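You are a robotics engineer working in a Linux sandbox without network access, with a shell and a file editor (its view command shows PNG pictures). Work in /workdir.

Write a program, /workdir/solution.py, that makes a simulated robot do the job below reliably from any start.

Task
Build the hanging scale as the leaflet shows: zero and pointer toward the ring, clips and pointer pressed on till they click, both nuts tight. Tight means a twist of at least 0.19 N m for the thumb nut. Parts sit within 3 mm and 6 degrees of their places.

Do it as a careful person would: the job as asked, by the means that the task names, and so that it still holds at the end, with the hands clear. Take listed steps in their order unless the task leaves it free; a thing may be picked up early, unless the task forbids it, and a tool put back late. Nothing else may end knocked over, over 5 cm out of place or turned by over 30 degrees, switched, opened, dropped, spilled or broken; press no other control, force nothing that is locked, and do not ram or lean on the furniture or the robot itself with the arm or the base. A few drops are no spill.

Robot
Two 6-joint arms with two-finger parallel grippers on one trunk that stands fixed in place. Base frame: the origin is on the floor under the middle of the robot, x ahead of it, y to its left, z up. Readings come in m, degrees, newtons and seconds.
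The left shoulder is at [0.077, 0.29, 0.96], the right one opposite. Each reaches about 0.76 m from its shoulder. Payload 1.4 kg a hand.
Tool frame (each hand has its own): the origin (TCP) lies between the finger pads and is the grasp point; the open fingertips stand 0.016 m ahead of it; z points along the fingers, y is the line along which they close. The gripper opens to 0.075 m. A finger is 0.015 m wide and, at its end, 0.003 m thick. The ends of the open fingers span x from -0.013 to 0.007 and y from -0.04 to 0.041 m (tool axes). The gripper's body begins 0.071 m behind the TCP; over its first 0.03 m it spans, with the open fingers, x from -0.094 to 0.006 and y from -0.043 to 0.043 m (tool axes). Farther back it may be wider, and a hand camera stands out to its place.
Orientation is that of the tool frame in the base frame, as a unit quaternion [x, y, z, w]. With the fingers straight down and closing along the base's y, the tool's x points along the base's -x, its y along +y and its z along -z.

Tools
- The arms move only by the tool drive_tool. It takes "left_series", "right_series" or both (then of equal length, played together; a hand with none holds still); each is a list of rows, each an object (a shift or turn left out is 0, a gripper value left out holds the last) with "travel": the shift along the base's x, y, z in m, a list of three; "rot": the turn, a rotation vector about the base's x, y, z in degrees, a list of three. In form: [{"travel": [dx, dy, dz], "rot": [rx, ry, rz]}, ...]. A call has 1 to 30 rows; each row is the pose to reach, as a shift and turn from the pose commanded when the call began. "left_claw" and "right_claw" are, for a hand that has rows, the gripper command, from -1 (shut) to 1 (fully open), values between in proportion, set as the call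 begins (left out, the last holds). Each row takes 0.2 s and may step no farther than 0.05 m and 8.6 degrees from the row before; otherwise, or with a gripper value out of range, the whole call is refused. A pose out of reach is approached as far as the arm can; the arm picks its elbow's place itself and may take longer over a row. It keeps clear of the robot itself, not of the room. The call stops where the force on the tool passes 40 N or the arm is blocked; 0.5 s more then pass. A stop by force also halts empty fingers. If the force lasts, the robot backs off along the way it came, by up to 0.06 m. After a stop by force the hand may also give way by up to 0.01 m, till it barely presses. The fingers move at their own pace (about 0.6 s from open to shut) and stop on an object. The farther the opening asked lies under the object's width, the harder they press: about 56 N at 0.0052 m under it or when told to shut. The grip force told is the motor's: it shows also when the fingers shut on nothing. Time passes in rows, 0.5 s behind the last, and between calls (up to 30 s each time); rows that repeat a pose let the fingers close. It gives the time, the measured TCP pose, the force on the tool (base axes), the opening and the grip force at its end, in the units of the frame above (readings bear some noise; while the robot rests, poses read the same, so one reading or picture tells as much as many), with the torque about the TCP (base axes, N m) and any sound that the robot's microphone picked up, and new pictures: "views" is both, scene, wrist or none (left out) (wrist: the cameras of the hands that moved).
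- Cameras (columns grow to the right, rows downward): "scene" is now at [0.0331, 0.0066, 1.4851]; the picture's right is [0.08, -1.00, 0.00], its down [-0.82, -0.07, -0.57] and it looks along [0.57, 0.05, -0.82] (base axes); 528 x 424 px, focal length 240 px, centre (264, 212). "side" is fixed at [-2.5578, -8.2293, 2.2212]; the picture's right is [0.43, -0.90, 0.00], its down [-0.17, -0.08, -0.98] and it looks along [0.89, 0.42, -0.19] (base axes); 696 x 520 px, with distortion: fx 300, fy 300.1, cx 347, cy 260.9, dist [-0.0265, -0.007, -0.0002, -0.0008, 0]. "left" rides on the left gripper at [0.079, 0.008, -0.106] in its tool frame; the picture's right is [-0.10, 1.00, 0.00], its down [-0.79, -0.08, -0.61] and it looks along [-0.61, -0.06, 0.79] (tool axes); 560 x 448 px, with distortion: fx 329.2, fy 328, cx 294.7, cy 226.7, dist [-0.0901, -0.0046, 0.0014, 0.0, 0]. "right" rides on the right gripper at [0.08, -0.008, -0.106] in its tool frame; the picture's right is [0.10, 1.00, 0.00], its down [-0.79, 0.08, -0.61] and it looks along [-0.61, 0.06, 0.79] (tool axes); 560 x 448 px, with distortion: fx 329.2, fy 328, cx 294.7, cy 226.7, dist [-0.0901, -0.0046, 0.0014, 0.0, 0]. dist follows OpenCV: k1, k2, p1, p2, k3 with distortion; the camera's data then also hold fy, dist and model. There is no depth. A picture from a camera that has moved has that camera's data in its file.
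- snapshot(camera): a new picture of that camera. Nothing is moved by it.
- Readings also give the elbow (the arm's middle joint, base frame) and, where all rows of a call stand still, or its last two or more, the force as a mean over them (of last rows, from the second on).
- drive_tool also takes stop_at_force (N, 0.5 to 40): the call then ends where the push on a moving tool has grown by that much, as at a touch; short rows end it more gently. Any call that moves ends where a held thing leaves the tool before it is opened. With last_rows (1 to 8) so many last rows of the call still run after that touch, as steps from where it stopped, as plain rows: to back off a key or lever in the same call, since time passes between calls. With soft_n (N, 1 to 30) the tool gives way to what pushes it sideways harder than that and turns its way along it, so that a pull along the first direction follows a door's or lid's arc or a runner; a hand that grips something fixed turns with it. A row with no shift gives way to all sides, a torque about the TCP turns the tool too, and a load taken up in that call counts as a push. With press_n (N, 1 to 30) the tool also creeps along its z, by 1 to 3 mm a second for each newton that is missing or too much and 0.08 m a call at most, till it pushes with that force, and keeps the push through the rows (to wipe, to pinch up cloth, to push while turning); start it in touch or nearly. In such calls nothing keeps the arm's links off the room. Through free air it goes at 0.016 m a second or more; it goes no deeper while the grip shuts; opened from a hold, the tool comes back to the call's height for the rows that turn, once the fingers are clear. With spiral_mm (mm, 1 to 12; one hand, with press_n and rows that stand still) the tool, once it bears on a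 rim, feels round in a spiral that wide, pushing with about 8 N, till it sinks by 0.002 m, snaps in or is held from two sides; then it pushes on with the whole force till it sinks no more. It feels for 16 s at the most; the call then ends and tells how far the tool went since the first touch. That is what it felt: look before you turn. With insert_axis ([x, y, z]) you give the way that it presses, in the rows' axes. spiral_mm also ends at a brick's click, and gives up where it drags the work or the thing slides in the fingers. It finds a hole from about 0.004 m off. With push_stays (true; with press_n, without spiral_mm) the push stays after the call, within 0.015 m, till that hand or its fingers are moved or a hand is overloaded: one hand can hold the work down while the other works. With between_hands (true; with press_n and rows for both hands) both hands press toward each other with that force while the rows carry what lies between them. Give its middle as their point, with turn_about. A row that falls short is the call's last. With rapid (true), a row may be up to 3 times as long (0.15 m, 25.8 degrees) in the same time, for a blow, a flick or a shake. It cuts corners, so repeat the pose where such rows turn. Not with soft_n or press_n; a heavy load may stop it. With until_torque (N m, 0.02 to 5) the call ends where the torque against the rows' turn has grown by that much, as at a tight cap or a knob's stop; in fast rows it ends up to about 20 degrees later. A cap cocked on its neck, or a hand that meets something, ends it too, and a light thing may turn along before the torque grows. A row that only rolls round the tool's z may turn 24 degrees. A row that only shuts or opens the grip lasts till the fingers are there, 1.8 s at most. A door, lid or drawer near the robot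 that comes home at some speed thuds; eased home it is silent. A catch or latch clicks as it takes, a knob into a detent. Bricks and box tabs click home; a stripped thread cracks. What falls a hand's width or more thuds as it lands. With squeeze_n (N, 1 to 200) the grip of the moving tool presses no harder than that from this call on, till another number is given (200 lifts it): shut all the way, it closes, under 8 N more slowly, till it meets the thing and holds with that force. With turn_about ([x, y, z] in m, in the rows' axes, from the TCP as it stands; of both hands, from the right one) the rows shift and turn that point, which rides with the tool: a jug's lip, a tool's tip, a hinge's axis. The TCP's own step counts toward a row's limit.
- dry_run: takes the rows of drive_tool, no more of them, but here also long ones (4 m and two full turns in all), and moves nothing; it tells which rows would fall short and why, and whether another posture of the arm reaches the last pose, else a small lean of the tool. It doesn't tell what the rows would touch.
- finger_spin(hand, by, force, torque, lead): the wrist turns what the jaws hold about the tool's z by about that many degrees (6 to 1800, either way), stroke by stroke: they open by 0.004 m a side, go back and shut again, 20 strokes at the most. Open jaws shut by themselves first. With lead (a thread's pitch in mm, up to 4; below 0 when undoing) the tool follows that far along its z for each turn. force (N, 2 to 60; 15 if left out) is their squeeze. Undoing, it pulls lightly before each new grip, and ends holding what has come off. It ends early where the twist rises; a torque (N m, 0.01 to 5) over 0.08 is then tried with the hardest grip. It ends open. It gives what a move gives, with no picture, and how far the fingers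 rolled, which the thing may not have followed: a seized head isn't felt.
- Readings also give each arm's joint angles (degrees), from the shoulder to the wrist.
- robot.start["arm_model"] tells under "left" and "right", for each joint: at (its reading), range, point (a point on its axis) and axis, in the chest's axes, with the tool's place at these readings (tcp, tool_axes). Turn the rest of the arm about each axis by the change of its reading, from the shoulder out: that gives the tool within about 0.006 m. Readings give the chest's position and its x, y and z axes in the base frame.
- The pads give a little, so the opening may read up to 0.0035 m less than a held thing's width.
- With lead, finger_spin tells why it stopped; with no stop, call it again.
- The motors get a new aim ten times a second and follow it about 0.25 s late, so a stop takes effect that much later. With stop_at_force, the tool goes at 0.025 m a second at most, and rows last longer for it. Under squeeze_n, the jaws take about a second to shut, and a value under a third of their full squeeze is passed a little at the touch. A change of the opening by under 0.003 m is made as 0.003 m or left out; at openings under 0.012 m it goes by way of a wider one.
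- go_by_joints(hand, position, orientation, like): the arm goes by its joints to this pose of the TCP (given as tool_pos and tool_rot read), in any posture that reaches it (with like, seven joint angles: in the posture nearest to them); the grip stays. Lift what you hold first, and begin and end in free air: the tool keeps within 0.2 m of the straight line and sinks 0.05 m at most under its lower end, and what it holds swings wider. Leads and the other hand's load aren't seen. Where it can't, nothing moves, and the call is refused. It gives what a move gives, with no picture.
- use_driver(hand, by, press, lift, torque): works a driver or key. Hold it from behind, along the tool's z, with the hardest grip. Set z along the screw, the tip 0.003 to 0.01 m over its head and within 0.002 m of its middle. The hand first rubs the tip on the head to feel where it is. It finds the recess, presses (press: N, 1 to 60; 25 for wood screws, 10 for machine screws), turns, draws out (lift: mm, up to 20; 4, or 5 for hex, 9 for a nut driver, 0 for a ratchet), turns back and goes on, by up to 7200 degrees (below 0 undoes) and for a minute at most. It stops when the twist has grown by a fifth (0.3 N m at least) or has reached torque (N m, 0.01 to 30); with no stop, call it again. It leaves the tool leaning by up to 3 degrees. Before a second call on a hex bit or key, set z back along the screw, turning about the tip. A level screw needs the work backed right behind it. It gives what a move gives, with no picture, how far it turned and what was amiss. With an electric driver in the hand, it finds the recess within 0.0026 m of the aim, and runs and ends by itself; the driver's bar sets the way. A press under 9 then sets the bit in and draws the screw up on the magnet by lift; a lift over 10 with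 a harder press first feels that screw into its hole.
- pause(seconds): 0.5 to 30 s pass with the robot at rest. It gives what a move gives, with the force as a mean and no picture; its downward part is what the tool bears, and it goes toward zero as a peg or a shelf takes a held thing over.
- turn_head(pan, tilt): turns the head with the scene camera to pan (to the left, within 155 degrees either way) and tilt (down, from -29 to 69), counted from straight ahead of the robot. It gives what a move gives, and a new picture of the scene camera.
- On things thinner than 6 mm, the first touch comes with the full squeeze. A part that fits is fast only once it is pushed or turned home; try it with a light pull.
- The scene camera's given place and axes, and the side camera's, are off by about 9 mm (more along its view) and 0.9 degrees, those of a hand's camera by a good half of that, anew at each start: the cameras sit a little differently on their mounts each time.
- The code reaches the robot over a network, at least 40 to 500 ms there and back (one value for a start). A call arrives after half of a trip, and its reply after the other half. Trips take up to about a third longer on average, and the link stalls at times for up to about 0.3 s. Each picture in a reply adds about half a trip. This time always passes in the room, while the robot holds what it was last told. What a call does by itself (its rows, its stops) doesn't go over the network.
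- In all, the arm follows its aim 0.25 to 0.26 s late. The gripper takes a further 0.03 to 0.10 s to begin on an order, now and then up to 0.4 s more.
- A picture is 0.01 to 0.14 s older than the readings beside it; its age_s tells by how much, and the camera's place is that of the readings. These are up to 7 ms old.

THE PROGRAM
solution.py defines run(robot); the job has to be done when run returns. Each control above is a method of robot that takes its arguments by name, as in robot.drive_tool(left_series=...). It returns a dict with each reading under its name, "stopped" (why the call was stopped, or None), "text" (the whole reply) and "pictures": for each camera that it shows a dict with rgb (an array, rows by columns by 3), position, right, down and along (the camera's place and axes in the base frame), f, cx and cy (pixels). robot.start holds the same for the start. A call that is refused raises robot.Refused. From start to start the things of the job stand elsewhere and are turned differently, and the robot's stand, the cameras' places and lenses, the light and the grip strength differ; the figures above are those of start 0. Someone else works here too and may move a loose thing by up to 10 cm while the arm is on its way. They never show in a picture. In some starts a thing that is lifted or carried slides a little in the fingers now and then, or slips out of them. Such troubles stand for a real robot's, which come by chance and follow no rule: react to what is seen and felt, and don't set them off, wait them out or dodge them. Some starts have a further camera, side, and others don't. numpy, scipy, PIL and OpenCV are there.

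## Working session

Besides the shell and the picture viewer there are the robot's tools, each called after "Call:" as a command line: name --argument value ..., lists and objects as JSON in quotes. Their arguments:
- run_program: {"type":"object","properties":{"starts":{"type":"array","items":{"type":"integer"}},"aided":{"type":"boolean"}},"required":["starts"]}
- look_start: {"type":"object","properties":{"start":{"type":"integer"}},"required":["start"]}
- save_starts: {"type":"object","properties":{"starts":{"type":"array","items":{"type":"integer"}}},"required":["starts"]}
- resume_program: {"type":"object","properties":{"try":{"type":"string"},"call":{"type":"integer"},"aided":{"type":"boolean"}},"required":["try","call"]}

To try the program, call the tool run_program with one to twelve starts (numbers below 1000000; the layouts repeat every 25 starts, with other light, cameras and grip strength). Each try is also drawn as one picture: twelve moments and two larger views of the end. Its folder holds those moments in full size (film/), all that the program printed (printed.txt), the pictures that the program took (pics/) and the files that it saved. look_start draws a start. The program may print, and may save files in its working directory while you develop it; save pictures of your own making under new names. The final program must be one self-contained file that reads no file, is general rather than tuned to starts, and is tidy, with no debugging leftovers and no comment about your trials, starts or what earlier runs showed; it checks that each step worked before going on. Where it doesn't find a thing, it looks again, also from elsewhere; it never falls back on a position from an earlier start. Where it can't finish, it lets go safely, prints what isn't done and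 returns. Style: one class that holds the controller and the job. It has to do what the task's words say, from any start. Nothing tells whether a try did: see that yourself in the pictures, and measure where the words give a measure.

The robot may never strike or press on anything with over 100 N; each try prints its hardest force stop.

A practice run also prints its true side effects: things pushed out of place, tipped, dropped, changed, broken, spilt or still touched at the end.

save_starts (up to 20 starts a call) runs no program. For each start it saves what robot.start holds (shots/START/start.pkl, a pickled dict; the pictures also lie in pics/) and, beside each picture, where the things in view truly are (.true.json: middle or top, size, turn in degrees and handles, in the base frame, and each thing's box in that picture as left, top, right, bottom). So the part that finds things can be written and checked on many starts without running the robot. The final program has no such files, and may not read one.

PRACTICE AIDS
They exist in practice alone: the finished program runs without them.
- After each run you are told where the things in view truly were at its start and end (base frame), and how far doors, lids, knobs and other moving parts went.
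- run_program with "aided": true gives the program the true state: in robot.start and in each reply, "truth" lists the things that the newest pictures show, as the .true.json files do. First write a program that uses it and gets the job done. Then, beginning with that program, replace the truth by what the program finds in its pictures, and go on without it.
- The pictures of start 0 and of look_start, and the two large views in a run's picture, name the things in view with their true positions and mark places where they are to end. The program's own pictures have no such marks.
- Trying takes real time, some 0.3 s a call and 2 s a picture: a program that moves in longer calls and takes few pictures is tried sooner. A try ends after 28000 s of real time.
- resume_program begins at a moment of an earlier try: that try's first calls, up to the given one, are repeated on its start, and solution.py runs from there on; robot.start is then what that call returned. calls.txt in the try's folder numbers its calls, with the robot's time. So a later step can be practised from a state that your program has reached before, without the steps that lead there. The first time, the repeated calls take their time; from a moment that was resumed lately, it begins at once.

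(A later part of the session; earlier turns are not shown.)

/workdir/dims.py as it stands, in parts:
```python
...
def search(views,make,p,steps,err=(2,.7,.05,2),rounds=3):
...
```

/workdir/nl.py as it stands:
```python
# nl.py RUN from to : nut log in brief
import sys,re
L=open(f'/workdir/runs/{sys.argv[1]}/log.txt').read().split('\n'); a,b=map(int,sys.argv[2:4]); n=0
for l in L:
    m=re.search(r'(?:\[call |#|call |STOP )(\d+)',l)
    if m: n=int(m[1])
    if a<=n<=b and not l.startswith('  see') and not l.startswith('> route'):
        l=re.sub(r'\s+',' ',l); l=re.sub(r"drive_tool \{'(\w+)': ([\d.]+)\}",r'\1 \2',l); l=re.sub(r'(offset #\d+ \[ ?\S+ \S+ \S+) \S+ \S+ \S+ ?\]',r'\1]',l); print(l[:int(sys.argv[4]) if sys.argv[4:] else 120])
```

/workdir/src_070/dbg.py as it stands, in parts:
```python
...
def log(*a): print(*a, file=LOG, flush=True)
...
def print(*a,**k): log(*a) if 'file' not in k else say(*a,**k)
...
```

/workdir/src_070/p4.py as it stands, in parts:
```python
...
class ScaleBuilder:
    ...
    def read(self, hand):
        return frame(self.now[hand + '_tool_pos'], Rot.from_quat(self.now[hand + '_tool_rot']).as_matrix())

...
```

```bash
cd /workdir && for f in runs/06[3-7]_*/log.txt runs/070_*/log.txt; do awk '/> insert dial/{f=1} f&&/offset #/{l=$0} f&&/< insert/{print l; f=0; g=1} g&&/RELEASE dial/{print "      ->", $0; g=0}' $f | sed 's/  */ /g' | tr '\n' ' ' | cut -c1-170; echo; done | grep . | head -80
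```

```text
 offset #662 [ 0.5 -1. 0.8 -0.3 0.2 -0.4] true [ 0.7 -0.7 -0.5 0. 0. ]  -> RELEASE dial #665 est [-0.1 -1.4 -0.2] true [ 0. -1.4 -0.5 1. 0. ] 
 offset #594 [-0.5 0.3 1.2 0.3 0. 0. ] true [-1. -0.3 0.5 -1. 1. ]  -> RELEASE dial #597 est [-0.7 -1.4 -0.7] true [-0.7 -1.2 -0.5 0. 0. ] 
 offset #752 [ 1.5 -0.8 1.5 0.1 -0.5 0.4] true [ 1. -0.3 0.5 1. 1. ]  -> RELEASE dial #755 est [ 0.5 -0.5 0.4] true [ 1. -0.3 -0.5 1. 0. ] 
 offset #650 [ 0.2 0.2 -0.1 -0. -0.1 0.5] true [ 0. 0. -0.5 1. 0. ]  -> RELEASE dial #653 est [-0.1 -1.2 0.8] true [-0.5 -0.9 -0.5 1. 0. ] 
 offset #541 [ 0.1 0.1 0. 0.4 -0.2 -0. ] true [0.5 0.9 0.5 1. 0. ]  -> RELEASE dial #544 est [1. 0.8 0.5] true [ 0.5 0.9 -0.5 1. 0. ] 
 offset #797 [ 0. -0.1 0.4 -0.7 -0.7 -1. ] true [ 1.4 -0.4 0.5 -1. 0. ]  -> RELEASE dial #800 est [ 0. -1.1 -0.1] true [ 0.5 -0.9 -0.5 -1. 0. ] 
 offset #695 [-0.7 -1. 7.2 -0.5 -0.6 0.3] true [-0.5 -0.9 2.5 0. 2. ]  -> RELEASE dial #698 est [ 0.1 -0.9 0.4] true [-0.5 -0.9 -0.5 0. 0. ] 
 offset #521 [-0.3 -0.9 0.5 -0.2 0.1 -0.2] true [-0.3 -1.4 -0.5 0. 0. ]  -> RELEASE dial #524 est [-0.2 -1.6 0.2] true [ 0.2 -2.2 -0.5 0. 0. ] 
 offset #530 [ 0.4 0.7 0.2 -0.6 0.3 0.2] true [ 0. 0. 0.5 -1. 0. ]  -> RELEASE dial #533 est [0.2 0.1 0.2] true [ 0. 0. -0.5 -1. 0. ] 
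 offset #601 [ 0.1 -0.2 -0. -0.1 -0. 0.2] true [ 0. 0. -0.5 0. 0. ]  -> RELEASE dial #604 est [-0.4 -1.1 0. ] true [-0.3 -1.4 -0.5 0. 0. ] 
 offset #559 [-0.5 -0.1 0. -0.1 0.2 -0. ] true [-0.9 -0.5 0.5 1. 0. ]  -> RELEASE dial #562 est [-1.2 -0.4 -0.1] true [-0.9 -0.5 -0.5 1. 0. ] 
 offset #440 [ 0.2 -0.2 0.2 0.1 -0.1 -0.1] true [ 0.4 -1.4 0.5 0. 0. ]  -> RELEASE dial #443 est [-0.5 -1. -0.4] true [-0.1 -2.2 -0.5 0. 0. ] 
 offset #586 [ 0.3 0.9 -0.3 0. -0.1 -0. ] true [ 0.5 0.9 -0.5 1. 0. ]  -> RELEASE dial #589 est [ 0.8 1. -0. ] true [ 0.5 0.9 -0.5 1. 0. ] 
 offset #609 [-0.2 0. -0. 0.1 -0.1 -0.1] true [ 0. 0. -0.5 -1. 0. ]  -> RELEASE dial #612 est [-0.1 0.1 0.3] true [ 0. 0. -0.5 -1. 0. ] 
 offset #517 [ 0.7 1.4 3.1 0.3 -0.5 0. ] true [1.4 1.4 2.5 1. 1. ]  -> RELEASE dial #520 est [ 0.9 2.1 -1.9] true [1.4 1.4 1.5 1. 2. ] 
 offset #562 [-0.5 0.3 -0.8 -0. -0.2 -0.2] true [ 0. 0. -0.5 0. 0. ]  -> RELEASE dial #565 est [ 0.6 -0.6 -0.1] true [ 1.4 -1.4 -0.5 0. 0. ] 
 offset #574 [-2.6 1.8 2.4 0.2 0.6 0.4] true [-1.4 0. 2.5 1. 1. ]  -> RELEASE dial #577 est [-0.3 0.7 1. ] true [-1.4 0. -0.5 1. 0. ] 
 offset #510 [ 0.1 -0. -0.9 -0.2 0. 0.1] true [ 0.5 -0.9 -0.5 1. 0. ]  -> RELEASE dial #513 est [-0.4 -1.3 0. ] true [ 0.1 -2.2 -0.5 0. 0. ] 
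 offset #528 [-1. 0.1 -0.5 -0.2 0.1 0.3] true [-0.9 0.5 0.5 -1. 0. ]  -> RELEASE dial #531 est [-1.5 -0.2 -0.6] true [-0.9 0.5 -0.5 -1. 0. ] 
 offset #545 [-0.8 -0.3 -0.9 -0.1 0.3 -0.2] true [-1.4 -0.4 0.5 1. 0. ]  -> RELEASE dial #548 est [-1. -0.9 -0.3] true [-0.5 -0.9 -0.5 1. 0. ] 
 offset #491 [-0.4 -0.3 0.5 -0.2 -0.1 -0.1] true [-1. -0.2 -0.5 0. 0. ]  -> RELEASE dial #494 est [-0.7 -0.6 0.3] true [-1. -0.2 -0.5 0. 0. ] 
 offset #625 [-0.3 0.2 0.1 -0.1 -0. 0.1] true [-1. 0.3 -0.5 0. 0. ]  -> RELEASE dial #628 est [-0.7 0.4 -1.2] true [-1. 0.3 -0.5 0. 0. ] 
 offset #679 [ 0.3 -0.4 -0.9 -0.3 0.1 0.2] true [ 0.9 0.5 -0.5 1. 0. ]  -> RELEASE dial #682 est [ 0.5 -0.4 0.4] true [ 0.9 0.5 -0.5 1. 0. ] 
 offset #523 [-1.2 0.1 -0. -0.2 0.1 -0.4] true [-1.4 -0.3 0.5 0. 0. ]  -> RELEASE dial #526 est [-1.7 0.4 -0. ] true [-1.7 1. -0.5 0. 0. ] 
 offset #564 [-0.8 -0.2 0.8 -0.2 0.1 0.2] true [-1. -0.3 0.5 0. 0. ]  -> RELEASE dial #567 est [-1.2 0.7 0.4] true [-1.2 0.7 -0.5 0. 0. ] 
 offset #683 [-0.2 -0.6 -0.9 0. -0. 0.2] true [-0.3 -1. 0.5 0. 0. ]  -> RELEASE dial #686 est [-0. -0.8 -0.8] true [-0.3 -1. -0.5 0. 0. ] 
 offset #521 [ 0.1 1. 0.4 0. 0.4 -0.5] true [ 0.4 1.4 0.5 -1. 0. ]  -> RELEASE dial #524 est [ 0.9 -0.9 -0.4] true [ 1.4 -0.4 -0.5 -1. 0. ] 
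 offset #526 [ 0.3 0.4 1. -0.4 0.3 -0.2] true [-0.7 0.7 -0.5 0. 0. ]  -> RELEASE dial #529 est [-1.3 -0.6 -0.7] true [-0.7 -0.7 -0.5 0. 0. ] 
 offset #583 [ 0.3 -0.5 0.2 -0.2 -0. -0.2] true [ 0.5 -0.9 -0.5 0. 0. ]  -> RELEASE dial #586 est [0.5 1. 0.5] true [ 0.9 0.5 -0.5 0. 0. ] 
 offset #580 [-0.5 -0.1 0.2 0. -0. 0. ] true [-0.9 -0.5 -0.5 1. 0. ]  -> RELEASE dial #583 est [-0.3 -1.6 -0.1] true [-0.3 -1.4 -0.5 1. 0. ] 
 offset #675 [-0.1 -0.7 -0.1 0.3 -0.1 0.1] true [-0.7 -0.7 0.5 0. 0. ]  -> RELEASE dial #678 est [ 0.4 -1. -0.4] true [-0. -1.4 -0.5 0. 0. ] 
 offset #566 [-1.2 0.4 -1.2 -0.2 -0.2 0.3] true [-1.4 -0. -0.5 0. 0. ]  -> RELEASE dial #569 est [-1.5 0.1 0.5] true [-1.4 0. -0.5 0. 0. ] 
 offset #741 [-0.5 -0.8 -0.3 -0.2 -0. -0.4] true [-0.9 -0.5 -0.5 0. 0. ]  -> RELEASE dial #744 est [-0.6 -0.8 -0.6] true [-0.9 -0.5 -0.5 0. 0. ] 
 offset #635 [ 0.2 -0.5 0.2 0. 0. -0.2] true [-1.4 -0.4 0.5 0. 0. ]  -> RELEASE dial #638 est [-1.1 -0.8 0.4] true [-1. -1.7 -0.5 0. 0. ] 
 offset #513 [-0.5 0.3 0. 0.1 0.3 0.2] true [-1.4 0.4 0.5 1. 0. ]  -> RELEASE dial #516 est [-0.9 0.4 0.2] true [-1.4 0.4 -0.5 1. 0. ] 
 offset #495 [-0.3 0.8 -1. -0.3 0.2 0.4] true [-2.1 -0.7 0.5 1. 0. ]  -> RELEASE dial #498 est [-1.2 -0.6 -0.1] true [-2.1 -0.7 -0.5 1. 0. ] 
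 offset #659 [-0.1 -0.3 -0.6 -0.1 0.1 0.6] true [ 0.3 -1. -0.5 0. 0. ]  -> RELEASE dial #662 est [-0.1 -0.2 0.5] true [ 0.3 -1. -0.5 0. 0. ] 
 offset #504 [ 0.5 -0.7 0.4 -0. -0. -0.2] true [0. 0. 0.5 0. 0. ]  -> RELEASE dial #507 est [ 0.4 1. -0.1] true [ 1. 1.7 -0.5 0. 0. ] 
 offset #447 [-0.4 0.4 0.1 -0. 0.4 -0.1] true [-0.9 -0.5 0.5 0. 0. ]  -> RELEASE dial #450 est [-1.1 0.4 -0.3] true [-0.9 -0.5 -0.5 0. 0. ] 
 offset #513 [ 0.4 0.1 1. -0.1 0.1 -0.4] true [0. 0. 0.5 0. 0. ]  -> RELEASE dial #516 est [-0.9 -1.1 -1.4] true [-1. -1.7 -0.5 0. 0. ] 
 offset #635 [-1.1 0.2 0.3 0.2 0.4 -0. ] true [-1.9 -0.5 0.5 0. 0. ]  -> RELEASE dial #638 est [-0.1 -1.6 -0.4] true [ 0.5 -1.9 -0.5 -1. 0. ] 
 offset #599 [ 0.5 0.3 -0.1 -0. -0.1 -0. ] true [1.2 0.8 0.5 0. 0. ]  -> RELEASE dial #602 est [ 1. 0.2 -0.1] true [ 1. -0.2 -0.5 0. 0. ] 
 offset #959 [ 1.8 1.1 3.9 -0.6 0.2 0.1] true [ 0.5 -0.9 3.5 -1. 0. ]  -> RELEASE dial #962 est [ 0.1 -0.9 0.7] true [ 0.5 -0.9 0.5 -1. 0. ] 
 offset #560 [-0.5 -0.2 -0. -0.3 -0.1 0. ] true [-1. -0.3 -0.5 1. 0. ]  -> RELEASE dial #563 est [0.1 1.1 0.1] true [-0.3 1. -0.5 1. 0. ] 
 offset #534 [-0.9 0.2 -0.2 -0.1 0.2 -0.2] true [-1.4 -0.4 0.5 0. 0. ]  -> RELEASE dial #537 est [-1.7 0.5 0.1] true [-1.7 1. -0.5 0. 0. ] 
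 offset #572 [ 0.1 1.4 -1.3 -0.4 0.6 -0.2] true [-0.7 1.2 0.5 0. 0. ]  -> RELEASE dial #575 est [ 0.3 0.3 -0.3] true [ 0. 0. -0.5 0. 0. ] 
 offset #728 [-0.5 0.6 0.4 0.3 0.1 -0.2] true [0. 0. 0.5 0. 1. ]  -> RELEASE dial #731 est [-1.1 0.1 -0.6] true [ 0. 0. -0.5 0. 0. ] 
 offset #506 [ 1.5 -0.8 -1.1 0.5 0.4 0.1] true [ 0.9 -0.5 -0.5 1. 0. ]  -> RELEASE dial #514 est [ 1.2 0. -0.1] true [ 2.2 -0.1 -0.5 0. 0. ] 
 offset #850 [ 2. -2.3 1.6 2.2 1.5 0.6] true [ 0. 2.2 2.5 -2. 2. ]  -> RELEASE dial #853 est [ 0.5 2. -1.7] true [ 0.9 1.8 1.5 -2. 2. ] 
 offset #482 [-0.6 -0.4 -2.2 -0.4 0.2 -0.2] true [ 0.5 -0.9 -0.5 0. 0. ]  -> RELEASE dial #485 est [-0.3 -1.3 -0.2] true [-0.4 -1.4 -0.5 0. 0. ] 
 offset #492 [-0.3 0.8 1.5 0.5 -0.2 -0.4] true [-0.5 0.9 0.5 0. 1. ]  -> RELEASE dial #495 est [-1.5 -0.9 0.8] true [-1.7 -1. -0.5 1. 0. ] 
 offset #519 [ 0.3 -0.6 -0.7 0.2 -0.2 0.3] true [ 0.4 -1.4 -0.5 0. 0. ]  -> RELEASE dial #522 est [-0. -1.5 0.3] true [-0.1 -2.2 -0.5 1. 0. ] 
 offset #553 [-0.8 -0.3 0.2 0.1 -0.1 0.1] true [-1.4 -0.4 -0.5 -1. 0. ]  -> RELEASE dial #556 est [-1.8 0.5 0.7] true [-1.7 1. -0.5 0. 0. ] 
 offset #775 [ 0.8 0.1 0.2 -0.1 -0.1 -0. ] true [ 0.9 -0.5 0.5 0. 0. ]  -> RELEASE dial #778 est [ 1.5 -0.6 0.3] true [ 1.7 -1. -0.5 0. 0. ] 
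 offset #722 [ 0.4 -0.1 -0.7 -0.3 0.3 0.1] true [ 1. -1. 0.5 0. 0. ]  -> RELEASE dial #725 est [ 0. -0.5 -0.1] true [ 1. -1. -0.5 0. 0. ] 
 offset #573 [ 1.1 -0.4 0.5 0.1 0.3 0.1] true [ 1. 0. -0.5 0. 0. ]  -> RELEASE dial #576 est [ 0.1 1.6 -0.7] true [ 0. 2. -0.5 -1. 0. ] 
 offset #572 [ 0.4 -0.2 -1.2 -0.1 -0. -0.6] true [ 1.9 -0.5 -0.5 0. 0. ]  -> RELEASE dial #575 est [-0.3 -1.3 0.1] true [ 0.7 -1.2 -0.5 0. 0. ] 
 offset #622 [-0.6 0.5 -0.8 0.1 0.7 0.1] true [-0.9 -0.5 -0.5 1. 0. ]  -> RELEASE dial #625 est [-0.6 -1.1 0.3] true [-0.4 -1.4 -0.5 1. 0. ] 
 offset #569 [ 0.8 0.2 -0.4 -0.1 -0.1 0.1] true [ 1. 0. -0.5 0. 0. ]  -> RELEASE dial #572 est [0.9 0.1 1.2] true [ 1. 0. -0.5 0. 0. ] 
 offset #498 [ 0.9 -0.6 -0.5 0. 0.2 0.4] true [ 1.4 -1.4 -0.5 0. 0. ]  -> RELEASE dial #501 est [-0.3 1.1 -0.8] true [ 0. 1.4 -0.5 -1. 0. ] 
 offset #580 [-0.3 0.1 -0.4 -0. 0.1 -0.3] true [ 0. 0. -0.5 -1. 0. ]  -> RELEASE dial #583 est [-0.3 0.1 -0.5] true [ 0. 0. -0.5 -1. 0. ] 
 offset #601 [-0.1 -0.5 0.3 0.1 0.3 -0.1] true [ 0.4 -1.4 0.5 0. 0. ]  -> RELEASE dial #604 est [-0.7 -1.1 -0.7] true [-0.5 -0.9 -0.5 0. 0. ] 
 offset #510 [-1.8 1.4 1.9 1.2 0.7 -0.6] true [-1.2 1.9 1.5 0. 1. ]  -> RELEASE dial #516 est [-0.8 1.9 0.5] true [-0.3 1.4 1.5 0. 2. ] 
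 offset #502 [0.4 2.9 2.1 0.7 0.3 0.3] true [ 0. 2. 1.5 -1. 2. ]  -> RELEASE dial #507 est [ 0.3 2.2 -0.7] true [ 0. 2. 1.5 -1. 2. ] 
 offset #687 [-0.8 1.5 3.5 0.2 0.9 -0.1] true [-1.3 1.8 3.5 -1. 1. ]  -> RELEASE dial #746 est None true [-1.3 1.8 1.5 -1. 2. ] 
 offset #625 [ 0.5 0.3 0.1 0.2 0.3 -0.1] true [0.5 0.9 0.5 1. 0. ]  -> RELEASE dial #628 est [0.8 0.1 1.1] true [ 0.5 0.9 -0.5 1. 0. ] 
```

```bash
cd /workdir && python nl.py 070_start201 545 960 150 | grep -v "^<route\|^ grip\|^> draw" | head -150
```

```text
< take True
> insert dial [call 549]
 offset #551 [ 25. -56.5 39.] true [ 25. -55. 37.5 0. 0. ]
 offset #553 [ 0. 2. 30.4] true [ 1. 3. 28.5 0. 0. ]
 offset #555 [ 0.2 0.7 29.4] true [ 1. 1. 27.5 0. 0. ]
 offset #558 [-0.4 -0.9 20.4] true [ 1. 0. 18.5 0. 1. ]
 offset #560 [-1.2 -0.1 20.7] true [ 0. 0. 18.5 0. 1. ]
 offset #563 [-0.7 0. 20.5] true [ 1. 1. 18.5 0. 1. ]
 offset #567 [ 1. -0.1 21.5] true [ 2. 1. 20.5 0. 1. ]
 offset #569 [ 1.3 -0.1 21.5] true [ 2. 0. 20.5 0. 1. ]
 call 572 press_n 4 r [ 402.9 -248.8 797.4] F [3.6 2. 9.4] w 25.5 50.6 
 offset #573 [ 1.1 -0.4 0.5] true [ 1. 0. -0.5 0. 0. ]
< insert None
RELEASE dial #576 est [ 0.1 1.6 -0.7] true [ 0. 2. -0.5 -1. 0. ]
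< fit_part None
CHECKPOINT insert ('dial', 0) 576 t=983
> fit_part pointer 0 [call 576]
> take pointer [call 576]
 lower left 0.1 Fz 1.0
< take True
> put pointer [call 587]
 lower left -3.6 Fz 3.0
> take pointer [call 596]
 lower left -3.2 Fz 1.4
< take True
> insert pointer [call 609]
 offset #612 [ 1.3 1.6 20.7] true [ 0.4 1. 20. 1. 1. ]
 offset #614 [ 1.6 1.2 17.7] true [ 0.4 1. 18. 1. 0. ]
 offset #616 [ 0.7 -0.6 18.3] true [-0.6 -1. 18. 1. 1. ]
 offset #619 [-1.4 0.4 11.2] true [-3. 0. 11. 0. 0.]
 offset #623 [-0.5 0.4 11.3] true [-2. 0. 11. 0. 0.]
 offset #627 [ 0.1 0. 12.1] true [-1. -1. 12. 0. 0.]
 call 628 press_n 4 r [ 407.5 -251.4 818.8] F [-1.2 -0.9 6.1] w 14.8 50.9 
 offset #629 [ 0.5 -0.4 6.] true [-1. -1. 6. 0. 0.]
 offset #632 [ 0.3 0.2 8.5] true [-1. 0. 8. 0. 0.]
 call 633 press_n 4 r [ 406.6 -251.6 819. ] F [-3.2 0.2 6.2] w 14.8 51.2 
 offset #634 [ 0.5 0.3 6.1] true [-1. 0. 6. 0. 0.]
 call 635 drive_tool {'press_n': 7, 'spiral_mm': 3} r [ 407.1 -250.4 818.3] F [-5.2 -1.8 7.5] w 14.8 51.2 the right tool went since the first touch: [
 offset #636 [0.8 0.7 5.6] true [ 0. -1. 6. 0. 1.]
 offset #640 [ 2.2 -0.4 9.7] true [ 1.8 -1.5 8. 0. 0. ]
 offset #643 [ 0.2 0.4 10.] true [-1.3 -0.5 8. 0. 0. ]
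 call 644 press_n 4 r [ 409.5 -252.6 819. ] F [-4.2 -0.2 6.1] w 14.8 51.1 
 offset #645 [ 0.5 -1.5 6.2] true [-1. -3. 6. 0. 1.]
 offset #650 [ 0.1 0.2 10.7] true [-1.2 -1.5 10. 0. 0. ]
 call 651 press_n 4 r [ 405.7 -253.8 819.2] F [1.5 0.3 6.7] w 14.8 51.1 
 offset #652 [-0.6 2.2 6.1] true [-2. 1. 6. 0. 0.]
 call 653 drive_tool {'press_n': 7, 'spiral_mm': 3} r [ 406.5 -252. 818.6] F [-5.1 -0.9 7.1] w 14.8 51.0 the right tool went since the first touch: [0
 offset #654 [ 0.4 2.7 5.6] true [-1. 1. 7. 0. 1.]
 offset #658 [ 1.4 -0.3 9.3] true [ 0.2 -2.5 8. 0. 0. ]
 offset #662 [-0. 0.1 10.2] true [-0.4 -2.5 9. 1. 0. ]
 call 663 press_n 4 r [ 410.2 -254.4 819.1] F [0.9 1. 7. ] w 14.8 51.2 
 offset #664 [-1.5 -1.4 6.3] true [-1.6 -3. 6. 1. 0. ]
 offset #667 [-2.9 0.1 9.] true [-3.1 -2.5 8. 1. 0. ]
 offset #669 [-0.4 -0.4 9.8] true [-1.1 -2.5 9. 1. 0. ]
 call 670 press_n 4 r [ 409.3 -249.3 818.8] F [ 2.1 -0.4 7.1] w 14.8 50.9 
 offset #671 [ 1.9 -1.1 5.7] true [ 1.4 -3. 6. 1. 0. ]
 call 672 drive_tool {'press_n': 7, 'spiral_mm': 3} r [ 409.9 -248.6 818.4] F [-4.4 -2.7 8.1] w 14.8 51.8 the right tool went since the first touch: [
 offset #673 [ 2.7 -1.2 5.4] true [ 2.4 -3. 7. 1. 2. ]
 offset #678 [ 0.5 -0.4 10.] true [-0.8 -3. 9. 0. 0. ]
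 offset #681 [ 0.2 0.5 9.7] true [-0.4 -1. 9. 1. 1. ]
 call 682 press_n 4 r [ 411.3 -253.4 818.9] F [3.2 0.9 8.1] w 14.8 51.0 
 offset #683 [-0.6 -2.7 6.4] true [-1.6 -5. 6. 1. 0. ]
 offset #687 [-0.6 0.4 9.1] true [-0.9 -1.5 8. 1. 1. ]
 offset #691 [-0.7 1. 9.8] true [-0.9 -0.5 9. 1. 1. ]
 offset #695 [-0.5 1.2 9.1] true [-0.9 -0.5 9. 1. 1. ]
 offset #699 [ 0.2 -0.2 9.9] true [-1.2 -1.5 10. 0. 1. ]
 call 700 press_n 4 r [ 406.2 -253.5 818.9] F [3.9 0.1 7.8] w 14.8 51.1 
 offset #701 [-0.8 2.5 5.7] true [-2. 0. 6. 0. 1.]
 call 702 drive_tool {'press_n': 7, 'spiral_mm': 3} r [ 407.1 -251.1 818.4] F [-4.7 -1.5 8.5] w 14.8 50.9 the right tool went since the first touch: [
 offset #703 [ 0.4 1.7 5.5] true [-0.6 -1. 7. 1. 2. ]
 offset #706 [0.5 0.1 8.5] true [ 0.4 -3. 8. 1. 2. ]
 call 707 press_n 4 r [ 410.6 -250.8 818.6] F [2.2 0.7 7.2] w 14.8 51.3 
 offset #708 [ 1. -1.7 6.1] true [ 0.4 -5. 6. 1. 1. ]
 offset #713 [ 1.3 0.4 10.1] true [ 0.6 -3. 9. 1. 1. ]
 offset #717 [-0.2 -1. 10.5] true [-0.4 -4. 10. 1. 1. ]
 offset #721 [-0.4 -1.4 10.8] true [-1.4 -5. 11. 1. 1. ]
 offset #723 [-0.7 0.6 10.1] true [-1.4 -2. 9. 1. 1. ]
 offset #725 [-0.7 0.1 10.] true [-1.4 -3. 10. 1. 1. ]
 call 727 press_n 4 r [ 405.8 -253.3 819. ] F [0.9 0.6 6.9] w 14.8 50.9 
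 offset #728 [-1.5 2.7 6.2] true [-2.6 0. 6. 1. 1. ]
 call 729 drive_tool {'press_n': 7, 'spiral_mm': 3} r [ 406.4 -252. 818.6] F [-1. -1.2 9. ] w 14.8 50.6 the right tool went since the first touch: [0.
 offset #730 [-1.1 2.9 5.9] true [-1.3 0. 6. 2. 1. ]
 offset #735 [ 0.6 0.3 10.4] true [ 0.1 -3.7 10. 1. 1. ]
 offset #738 [0.7 0.1 9.9] true [ 0.1 -3.7 9. 1. 1. ]
 offset #740 [0.6 0. 9.9] true [ 0.1 -3.7 9. 1. 1. ]
 offset #743 [0.2 0. 9.8] true [-0.9 -3.7 9. 1. 1. ]
 call 744 press_n 4 r [ 411.5 -252. 818.9] F [3.1 0.8 7.1] w 14.8 50.9 
 offset #745 [ 0.8 -2.4 6.4] true [ 0.4 -6. 6. 1. 1. ]
 offset #749 [-0.9 0.9 9.3] true [-1.6 -1.7 9. 1. 1. ]
 offset #751 [-0.7 -0.5 9.9] true [-1.6 -3.7 9. 1. 1. ]
 offset #755 [-0.8 0.3 10.1] true [-1.6 -2.7 9. 1. 1. ]
 offset #757 [-0.6 0.1 9.9] true [-1.6 -2.7 9. 1. 1. ]
 call 758 press_n 4 r [ 408.7 -253.6 818.6] F [ 1.7 -0.1 7.8] w 14.8 50.8 
 offset #759 [-1.8 -0.4 5.5] true [-2.6 -3. 6. 1. 1. ]
 call 760 drive_tool {'press_n': 7, 'spiral_mm': 3} r [ 409.4 -252.5 818.3] F [-5.2 -1.7 8.1] w 14.8 51.2 the right tool went since the first touch: [
 offset #761 [-1.3 -0.8 5.5] true [-1.6 -4. 7. 1. 2. ]
Trying again: the pointer does not go on.
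> empty_hands [call 763]
 call 764 stop_at_force 25 r [ 412.9 -251.5 850.1] F [ 0.1 0.2 -3. ] w 14.8 50.9 
> put pointer [call 764]
 lower left -1.7 Fz 7.0
> seek_case [call 772]
> fit_part pointer 0 [call 774]
> take pointer [call 774]
 lower left -1.6 Fz 6.0
< take True
> insert pointer [call 785]
 offset #787 [-2.2 -1.6 21.8] true [-3.4 -3. 28. -1. 15. ]
 offset #790 [-0.2 0.4 17.4] true [-1.4 -1. 24. -1. 15. ]
 offset #793 [ 1.9 0.3 12.3] true [ 0.6 -1. 18. -1. 15. ]
 offset #795 [ 1.6 0.1 12.1] true [ 0.6 -1. 18. -1. 15. ]
 offset #799 [-0.7 0.3 11.4] true [-2.4 0. 18. -1. 15. ]
 offset #801 [-0.7 -0. 11.7] true [-2.4 -1. 18. -1. 15. ]
 offset #805 [-0.7 -0.3 12.2] true [-2.4 -1. 18. -1. 15. ]
 call 809 press_n 4 r [ 405.5 -253.5 814.3] F [ 1. -0.7 6.4] w 14.4 50.8 
 offset #810 [-0.2 -0.1 0.5] true [-1.4 -1. 6. -1. 14. ]
< insert None
 bear 811 [ -0. -0. -10.] moved [-0.3 0.7 -0.1 0.4 0.4 -0.3] F [-2.1 -1.7 4.7] 
 bear 812 [ -0. -0. -18.] moved [-1. 0.2 -0.9 -0.1 -0.1 0.1] F [ 4.4 -0.4 2.1] 
 bear 813 [ -0. -0. -26.] moved [ 0.4 0. -0.2 0.1 0.3 -0.1] F [-5.4 -1.2 2.2] 
 bear 814 [ -0. -0. -26.] moved [-0.3 -0.4 -0.1 -0. 0. -0.1] F [2.4 0.1 4.1] 
Trying again: the pointer does not click.
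> empty_hands [call 814]
 call 815 stop_at_force 25 r [ 406. -252.3 838.3] F [ 0.9 -0.2 -3.5] w 14.4 51.2 
> put pointer [call 815]
 lower left -0.2 Fz 3.9
> seek_case [call 823]
> fit_part pointer 0 [call 825]
> take pointer [call 825]
 lower left -1.3 Fz 2.8
< take True
> insert pointer [call 836]
 offset #838 [ 2.7 0.6 21.3] true [ 4.5 -3.9 25. 4. 15. ]
 offset #842 [-0.8 0.9 17.4] true [ 0.5 -2.9 21. 4. 16. ]
 offset #844 [ 0.3 -1.9 12.7] true [ 1.5 -3.9 15. 4. 15. ]
 offset #848 [-0. 1.4 12.] true [ 1.1 -1. 15. 3. 15. ]
 offset #850 [ 0.4 0.3 12.2] true [ 1.1 -2. 15. 3. 15. ]
 call 851 press_n 4 r [ 405.2 -250.4 818.7] F [-1.9 -0.8 6.5] w 14.4 51.2 
 offset #852 [-0.4 1.2 7.] true [ 0.1 -1. 10. 3. 15. ]
 offset #856 [-0.2 0.1 8.5] true [ 1.1 -2. 11. 3. 15. ]
 call 857 press_n 4 r [ 404.3 -251.1 818.8] F [-1.7 -0.4 6. ] w 14.4 50.6 
 offset #858 [-0.8 1.8 5.9] true [ 0.1 0. 10. 3. 15. ]
 call 859 drive_tool {'press_n': 7, 'spiral_mm': 3} r [ 406. -248.6 811.9] F [ 4.9 3.1 10.6] w 14.4 51.0 the right tool went since the first touch: [0
 offset #860 [ 0.2 3.4 -0.7] true [ 2.1 0. 3. 3. 11. ]
< insert None
 bear 861 [ -0. -0. -10.] moved [-0.5 -1.4 -0.3 0.1 0. 0.2] F [ 4.1 3.1 11.3] 
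 bear 862 [ -0. -0. -18.] moved [ 0.1 0.1 -0.4 -0.4 0.1 0. ] F [-6.5 -0.7 10.4] 
 bear 863 [ -0. -0. -26.] moved [-0.6 0. -1.3 0.1 0.1 -0. ] F [-6.5 -2.2 9.3] 
 bear 864 [ -0. -0. -26.] moved [ 0.2 0.2 0.2 -0.1 -0.1 -0.1] F [-4.5 -2.1 6.2] 
Trying again: the pointer does not click.
```

```bash
cd /workdir && sed -n '1,/def place_case/p' src/p7.py | head -90; sed -n '/def place_case/,/def fish/p' src/p7.py
```

```text
    # ------------------------------------------------------------ taking, putting and drawing things

    def grip(self, hand, opening):
        self.drive(hand, [self.tool(hand)] * 2, opening)

    def lift(self, hand, height):
        self.settle(hand, raised(self.tool(hand), height), 2 * MM, 2)

    def lower(self, hand, goal, beyond):
        """Goes slowly down to a pose and tries to go beyond, so as to bear lightly on what it meets. Gives the height left."""
        end = raised(goal, -beyond)
        self.drive(hand, self.within_reach(hand, np.array([*self.straight(self.tool(hand), end, 0.004), end])))
        return self.tool(hand)[2, 3] - goal[2, 3]

    def press(self, hand, force, depth, **options):
        """Lets the tool creep straight down, through about that depth of free air, till it bears with a force."""
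        self.drive(hand, [self.tool(hand)] * min(5 + int(depth / 0.0016), 30), press_n=force, insert_axis=[0, 0, -1], **options)

    def seek(self, thing):
        """Takes a close look at a loose part, and searches for it if it is no longer there."""
        kind = thing['kind']
        if kind == 'case':
            return self.seek_case()
        place = middle(kind, thing['T'])
        self.forget(thing)
        self.unseen |= length(CHART - place[:2]) < 0.13
        view = self.glance(place, close_range(kind))
        if kind == 'cover' and view and self.fitted('pointer', 0) and self.check_case(view):  # on the case, its colour doesn't stand out
            guesses = self.case['T'] @ SEATS[kind][0] @ turn('z', [0, 12, -12])
            found = self.better(view, thing, dict(share=0.72, headed=False), guesses, (8, 6, 6, 6), 25, 0)
            if found['headed']:
                self.add(kind, found['T'])
        self.find(kind, place)
        thing.update(T=self.things[-1]['T'])
        self.things[-1], self.views = thing, []

    def seek_case(self):
        """Looks for the case about where it was, from above, and then from elsewhere."""
        for distance in (0.3, 0.36, 0.4, 0.33, 0.3, 0.27, 0.35):
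            view = self.glance(middle('case', self.case['T']), distance)
            if view and self.place_case(view):
                self.views = []
                return
        raise RuntimeError('the case is lost from sight')

    def place_case(self, view):
    def place_case(self, view):
        """Finds the case in a view, by its dial once that is in, though it may have been pushed and turned."""
        case, dial, guesses = self.case, self.fitted('dial', 0), [self.case['T']]
        kind, seat = ('dial', dial['seat']) if dial else ('case', np.eye(4))
        own, ground = [t for t in self.things if t is case or t['seat'] is not None], self.ground([case])
        for _, poses in self.spot(view, kind, ground + seat[2, 3], own)[:1]:
            guesses.append(max(poses[0] @ inv(seat) @ turn('z', [0, 180]), key=lambda T: T[:3, 0] @ case['T'][:3, 0]))
        found = self.better(view, case, dict(share=-1), [T @ turn('z', spin) for T in guesses for spin in (0, 7, -7)], (12, 12, 6, 8), 40, 0)
        if found['share'] < 0.5 and not dial:  # it may have fallen, and lean on something
            places = [frame(T[:3, 3] + (x, y, 0)) for T in guesses for x, y in product((0, 0.025, -0.025), repeat=2)]
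            leaning = [propped('case', T @ turn('z', heading(case['T'])), ground) for T in places]
            found = self.better(view, case, found, leaning, (12, 12, 8, 8), 40, 0)
            for spins in ([0, 7, -7, 15, -15, 25, -25], [0, 7, -7]):
                found = self.better(view, case, found, found['T'] @ turn('z', spins), (12, 12, 8, 8), 40, 0)
        zero = find_zero(view, found['seen'] @ seat) if dial else None
        if zero is not None:
            found = self.see(view, case, (3, 2, 1, 3), 12, self.camera(view) @ zero @ inv(seat))
        if found['share'] > 0.5:
            case['T'] = found['T']
        return found['share'] > 0.5 and (zero is not None or not dial)

    def spy(self, view, thing, errors, search):
        """Corrects the pose of a thing on the bench by a close view. Tells whether it showed."""
        kind, guess = thing['kind'], thing['T']
        if kind in ROUND:
            glancing = unit(guess[:3, 3] - self.camera(view)[:3, 3])[2] > -0.6
            guess, errors = self.resting(thing), (errors[0], 3 if glancing else 0.3, 0.3, errors[3])
        found = self.see(view, thing, errors, search, guess)
        if kind == 'bridge' and found['share'] < 0.93:
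            found = self.better(view, thing, found, guess @ turn('x', [30, -30]), errors, search, 0.08)
        if found['share'] > 0.5:
            poses = alike(kind, found['T'])
            thing['T'] = poses[length(gap(poses, thing['T'])[:, 3:]).argmin()]
        return found['share'] > 0.5

    def sight(self, thing):
        """The direction in which a hand's camera sees what that hand holds."""
        return unit(self.pose(thing)[:3, 3] - (self.tool(thing['hand']) @ self.mount[thing['hand']])[:3, 3])

    def reckon(self, thing, height):
        """Takes a held thing to be at this height on its line of sight, as far as its size in the picture allows."""
        T, sight = self.pose(thing), self.sight(thing)
        limit = DEPTH * (2.5 if thing['felt'] else 1)
        depth = np.clip(thing['depth'] + (height - T[2, 3]) / min(sight[2], -0.2), -limit, limit)
        thing.update(hold=inv(self.tool(thing['hand'])) @ frame(sight * (depth - thing['depth'])) @ T, depth=depth)

    def swivelled(self, hand, T, turns):
        """The poses of a held thing after these turns between the pads."""
        pivot = self.tool(hand) @ frame(TIP - 3 * MM * UP)
        return pivot @ turns @ inv(pivot) @ T

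    def gripped(self, thing):
        """Whether the fingers stand as far apart as a held thing is wide where it was taken."""
        return self.opening(thing['hand']) > max(self.grasps[thing['kind']]['width'][thing['grasp']] - 4.5 * MM, 0.7 * MM)

    def check_hold(self, thing, view, play=1.5 * MM):
        """Corrects how a thing sits in the fingers by a view. Tells whether it is still there."""
        hand, kind, T, sight = thing['hand'], thing['kind'], self.pose(thing), self.sight(thing)
        last, lean = frame(-sight * thing['depth']) @ T, 1 if kind in ('dial', 'cover') else 0.05
        found = self.see(view, thing, (0.3, 0.3, lean, 0.5), 0, last)
        if found['share'] < 0.95 * thing['share']:
            found = self.better(view, thing, found, [last], (2, 1.5, lean, 2), 8, 0.06)
        if kind == 'cover':
            found = self.better(view, thing, found, self.swivelled(hand, last, turn('y', [2, -2, 4, -4])), (1, 1, 1.5, 1), 0, 0.04)
        if kind == 'nut' and found['share'] < 0.5:
            found = self.better(view, thing, found, frame(np.outer((0, 5, -5, 10, -10), sight) * MM) @ last, (1.5, 1.5, lean, 2), 12, 0.2)
        if kind not in ROUND and found['share'] < (0.35 if kind == 'pointer' else 0.5):
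            turns = np.vstack([turn('y', [0, 6, -6, 15, -15]), turn('z', [5, -5])])
            tries = [self.see(view, thing, (3, 3, 5, 4), 16, guess) for guess in self.swivelled(hand, last, turns)]
            signs = self.signs(view, MATERIALS[SHAPES[kind][0]['material']], [thing])
            found = max([found] + tries, key=lambda f: f['share'] + 2 * match(view, signs, kind, f['seen'], 0)[0] + 0.25 * (f is found))
        there = found['share'] > (0.28 if kind == 'pinion' else 0.35)
        if there:
            thing.update(hold=inv(self.tool(hand)) @ frame(sight * thing['depth']) @ found['T'], share=max(found['share'], 0.6))
            x = gap(last, found['T'])
            if length(np.cross(x[:3], sight)) < play and length(x[3:]) < ASKEW and kind != 'cover':
                self.reckon(thing, T[2, 3])
        return there and self.gripped(thing)

    def take(self, thing, hand, grasp):
        """Picks a thing up. Tells whether it is in the hand; if not, its place has been looked at anew."""
        kind = thing['kind']
        G, width = self.grasps[kind]['tool'][grasp], self.grasps[kind]['width'][grasp]
        self.make_way(hand)
        self.travel(hand, raised(thing['T'] @ G, 0.035), width + SPARE)
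        view = self.look(hand)
        if not self.spy(view, thing, (8, 6, 8, 6) if kind == 'bridge' else (8, 2, 1, 5), 30):
            self.seek(thing)
            self.shun(thing, grasp)
            return False
        if kind == 'spring' and max(self.see(view, thing, (1, 0.5, 0.3, 0.3), near=eye)['share'] for eye in EYES) < 0.55:
            self.draw_near(thing)  # that lays its eyes flat again
            return False
        for height in (0.016, 0.014):
            cost = self.handling(kind, self.resting(thing)[None], self.terrain([thing]))[0, HANDS.index(hand), grasp]
            if length(gap(self.tool(hand), thing['T'] @ G)[3:]) > ASKEW or np.isinf(cost) and height > 0.015:
                self.shun(thing, grasp)
                return False
            self.settle(hand, raised(thing['T'] @ G, height), MM, 2)
            if height > 0.015:
                self.spy(self.look(hand), thing, (2, 1.5, 1, 2), 8)
        aloft = kind in (*ROUND, 'case', 'bridge') or thing['T'][2, 3] > self.bench + 0.03
        left = self.lower(hand, thing['T'] @ G, (1 if aloft else 6 if kind == 'cover' else 4) * MM)
        if left < 3.5 * MM:
            self.grip(hand, 0)
            if -4.5 * MM < self.opening(hand) - width < 2 * MM:
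                tips = carry(self.tool(hand), gripper_points(width))[:, 2].min() - carry(thing['T'], POINTS[kind])[:, 2].min()
                thing.update(hand=hand, hold=inv(self.tool(hand)) @ raised(thing['T'], min(tips, 0)), grasp=grasp)
                thing.update(share=1.0, depth=0, felt=False)
                self.lift(hand, 0.03)
                if self.check_hold(thing, self.look(hand), 4 * MM):
                    turned = length(untwist(thing['hold'] @ G)[3:])
                    if turned > ASKEW:
                        raise Mishap(f'the {kind} is held the wrong way')
                    if kind != 'cover' or turned < SAG:
                        return True
                self.lower(hand, thing['T'] @ G, 0)
                thing.update(hand=None)
        self.grip(hand, width + SPARE)
        self.lift(hand, 0.04)
        self.seek(thing)
        self.shun(thing, grasp)
        return False

    def shun(self, thing, grasp):
        """Makes a grasp that has failed, and those like it, dearer."""
        tools = self.grasps[thing['kind']]['tool']
        thing['misses'] = thing['misses'] + 2.0 * (length(gap(tools, tools[grasp]) * (1, 1, 1, 0.02, 0.02, 0.02)) < 0.007)

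    def ease(self, hand, left, beyond):
        """Takes back most of the push that lower() left."""
        self.slide_to(hand, raised(self.tool(hand), np.clip(left + beyond - 1.5 * MM, 0, 0.012)))

    def let_go(self, thing):
        """Opens the fingers as far as there is room, and draws them off upward."""
        hand, tool, rise = thing['hand'], self.tool(thing['hand']), 0.06 if thing['kind'] == 'case' else 0.032
        thing.update(T=self.pose(thing), hand=None)
        H, widths = cv2.dilate(self.terrain(), disc(1)), self.opening(hand) + np.array([18, 14, 11, 8]) * MM
        width = next((w for w in widths if clearance(H, raised(tool, 3 * MM)[None], gripper_points(w))[0] > 0), widths[-1])
        self.grip(hand, max(width, 13 * MM))
        self.drive(hand, self.within_reach(hand, self.straight(self.tool(hand), raised(self.tool(hand), rise), 0.006)))

    def put(self, thing, goal):
        """Puts what a hand holds down on the bench."""
        hand, kind = thing['hand'], thing['kind']
        tool = goal @ self.grasps[kind]['tool'][thing['grasp']]
        hover = (0.035 if kind == 'case' else 0.015) + max(self.bench - carry(tool @ thing['hold'], POINTS[kind])[:, 2].min(), 0)
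        self.travel(hand, raised(tool, hover))
        if self.check_hold(thing, self.look(hand)):
            held = tool @ thing['hold']
            x = gap(held, goal) * (1 if kind in ROUND else (1, 1, 0, 0, 0, 1))
            if length(x[3:]) < ASKEW:
                tool = self.within_reach(hand, frame(held[:3, 3]) @ twist(x) @ frame(-held[:3, 3]) @ tool)
        self.settle(hand, raised(tool, hover - 0.005), 1.5 * MM)
        left = self.lower(hand, tool, 4 * MM)
        self.ease(hand, left, 4 * MM)
        if kind == 'case':
            self.settle(hand, raised(tool, max(left, 0)), 1.5 * MM, 3)
        self.let_go(thing)
        thing['misses'] = thing['misses'] / 2
        if length(gap(thing['T'], goal)[3:]) < 90 * DEG:
            thing['T'] = goal
        if not self.spy(self.look(hand), thing, (6, 2, 1, 5), 20):
            self.seek(thing)

    def fish(self, thing, most):
```

```bash
cd /workdir && cat > pk.py <<'E'
# pk.py kind : pokes per insertion and aiming error at the first poke
import sys,re,glob
kind=sys.argv[1]
for f in sorted(glob.glob('runs/06[3-7]_*/log.txt')+glob.glob('runs/07*_*/log.txt')):
    L=open(f).read().split('\n'); on=False; out=[]; 
    for l in L:
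        if l.startswith('> insert '+kind): on=True; n=0; first=None; last=None; tilt=0
        elif on and 'offset #' in l:
            m=re.search(r'offset #\d+ \[(.*?)\] true \[(.*?)\]',l)
            if m: e=[float(x) for x in m[1].split()]; t=[float(x) for x in m[2].split()]; last=(e,t); tilt=max(tilt,t[4])
        elif on and "'press_n': 4" in l:
            n+=1
            if first is None and last: first=(round(last[1][0]-last[0][0],1),round(last[1][1]-last[0][1],1),round(last[1][2]-last[0][2],1))
        elif on and (l.startswith('< insert') or l.startswith('Trying')): on=False; out.append(f"{n}{'' if l[0]=='<' else 'X'} e{first} t{tilt:.0f}")
        elif l.startswith('Trying again: the '+kind+' does not click'): out.append('NOCLICK')
    if out: print(f[5:17],' | '.join(out))
E
python pk.py pointer
```

```text
063_start137 1 e(-0.3, 1.3, 0.4) t1
063_start138 2 e(-1.5, -0.9, -3.2) t2
063_start139 1 e(-0.3, -0.3, 0.9) t1
063_start140 1 e(-1.2, -0.7, 1.5) t1
063_start141 2 e(0.5, -0.2, 1.0) t2
063_start143 1 e(0.7, 0.4, 1.4) t2
063_start145 5 e(-0.2, 1.9, -1.8) t3
063_start146 1 e(0.2, -0.8, -0.1) t2
063_start148 2 e(-0.7, 1.1, 0.5) t2
063_start149 1 e(0.1, 1.0, 0.5) t1
063_start150 1 e(0.2, 0.3, 0.5) t2
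063_start151 11 e(1.0, -1.6, -0.3) t2
064_start152 2 e(-0.5, -0.1, -0.5) t1
064_start153 1 e(1.3, -0.1, -0.2) t10 | NOCLICK | 1 e(-0.3, 0.4, 1.8) t2
064_start154 8 e(0.3, -1.6, 0.5) t1
064_start156 1 e(1.6, -0.4, 2.2) t2
064_start157 2 e(-1.5, 0.5, 1.2) t2
064_start158 2 e(0.0, -2.4, -1.9) t1
064_start160 1 e(0.0, 0.6, -0.4) t2
064_start161 5 e(1.0, 0.3, -0.6) t2
064_start167 1 e(0.7, 1.3, -0.5) t1
064_start169 1 e(1.6, 1.5, -2.6) t2
064_start172 1 e(0.9, 1.2, -0.6) t1
065_start162 2 e(0.5, -0.1, 0.5) t3
065_start163 1 e(-0.7, -0.2, 1.1) t5
065_start164 2 e(-0.5, 0.1, 1.1) t1
065_start168 2 e(0.1, 0.8, 0.3) t1
065_start170 1 e(-0.5, -0.1, 0.9) t1
065_start171 2 e(0.7, -0.6, -0.5) t1
065_start173 1 e(1.1, 1.6, 0.2) t1
065_start177 1 e(0.0, -0.9, 0.4) t1
065_start181 1 e(0.3, 0.2, 1.9) t2
066_start175 1 e(0.1, 0.7, 0.9) t1
066_start176 1 e(0.9, -0.6, -1.0) t2
066_start178 5 e(-1.8, 1.6, -2.3) t10 | NOCLICK | 2 e(3.8, 0.4, 4.9) t19 | NOCLICK | 1 e(1.4, -0.8, -1.7) t2
066_start179 2 e(-0.1, 0.7, -0.2) t1
066_start182 1 e(0.4, -0.4, 2.7) t4
066_start183 2 e(1.7, 0.4, -2.5) t2
066_start185 1 e(0.1, 0.3, -1.0) t1
066_start186 2 e(-0.1, -0.6, -0.1) t1
066_start192 1 e(-0.7, 1.0, -0.2) t1
066_start194 2 e(1.7, 2.2, -2.4) t1
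066_start197 1 e(-0.3, 0.0, -1.2) t1
066_start199 2 e(0.2, 0.4, 0.8) t1
067_start187 2 e(0.9, 1.4, 1.1) t4
067_start188 2 e(-2.1, 0.2, -2.0) t1
067_start189 2 e(1.0, 1.0, 1.2) t1
067_start191 1 e(0.3, -0.8, 3.7) t1
067_start193 8 e(-0.1, -1.1, 0.0) t2
067_start196 1 e(0.4, 0.5, 1.2) t2
067_start198 1 e(-0.6, 2.2, 0.7) t1
067_start202 1 e(-0.2, 0.4, 0.6) t1
067_start206 3 e(0.9, 0.6, 0.7) t5
067_start209 1 e(0.8, 1.5, 1.1) t2
070_start200 1 e(0.2, 1.3, -0.6) t1
070_start201 12X e(-1.1, -1.0, -0.1) t2 | 1 e(-1.7, -0.7, 5.8) t15 | NOCLICK | 2 e(0.7, -2.3, 2.8) t16 | NOCLICK | 12 e(1.7, -2.5, -0.4) t3
070_start203 1 e(-0.3, 1.7, -4.0) t9 | NOCLICK | 1 e(0.6, 0.7, 2.4) t1
070_start204 5 e(1.2, 1.6, -0.8) t2
070_start207 1 e(0.1, 0.4, 0.9) t1
070_start208 4 e(0.7, -0.6, -1.7) t3
070_start210 1 e(0.4, 0.4, 0.2) t1
070_start211 1 e(0.1, -0.5, 0.2) t1
070_start212 12X e(0.6, -0.4, 3.0) t5 | 4 e(1.5, -2.9, -1.0) t4
070_start213 12X e(-2.2, -0.8, 0.4) t2 | 6 e(-1.5, -2.7, -0.8) t2
070_start215 5 e(-0.3, -0.1, 0.7) t2
```

```bash
cd /workdir && python nl.py 070_start201 864 892 330 | grep -v "^<route" | head -40; grep -n "SKEW" src/*.py | cut -c1-220
```

```text
> empty_hands [call 864]
 call 865 stop_at_force 25 r [ 417.4 -245.6 828.6] F [ 0.4 0.2 -3.3] w 14.4 51.2 
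> put pointer [call 865]
 lower left -0.4 Fz 4.9
 grip w 32.7
> seek_case [call 873]
> draw_back [call 875]
> fit_part pointer 0 [call 875]
> take pointer [call 875]
 lower left -1.8 Fz 5.2
 STOP 882 drive_tool stopped in row 1 (right hand): the force on the tool passed its limit at 40 N (the readings are from after the stop); the commanded pose is now the measured one
 note 882 stopped in row 1 (right hand): the force on the tool passed its limit at 40 N (the readings are from after the stop); the commanded pose is now the measured one
 grip w 14.4
< take True
> insert pointer [call 884]
 offset #886 [ 2.7 0.7 22.6] true [ 5. -3. 23. 0. 3.]
 offset #888 [-1.4 1.1 17.8] true [ 1. -2. 17. 0. 3.]
 offset #891 [-2. -0.4 17.6] true [ 1. -4. 17. 0. 3.]
src/p4.py:20:SKEW = {'hook bar': 1.3, 'hanger': 1.3, 'dial': 2.5, 'pointer': 2.5}  # degrees past which a part is turned true again
src/p4.py:21:ASKEW = 25 * DEG  # a part that is turned farther than this from what was planned is planned for anew
src/p7.py:122:            if length(np.cross(x[:3], sight)) < play and length(x[3:]) < ASKEW and kind != 'cover':
src/p7.py:142:            if length(gap(self.tool(hand), thing['T'] @ G)[3:]) > ASKEW or np.isinf(cost) and height > 0.015:
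src/p7.py:159:                    if turned > ASKEW:
src/p7.py:198:            if length(x[3:]) < ASKEW:
src/p8.py:45:        if length(x[3:]) > ASKEW:
src/p8.py:293:            if abs(error) > SKEW.get(kind, 180):
src/p8.py:296:        if kind in SKEW and abs(error) > 5:
```

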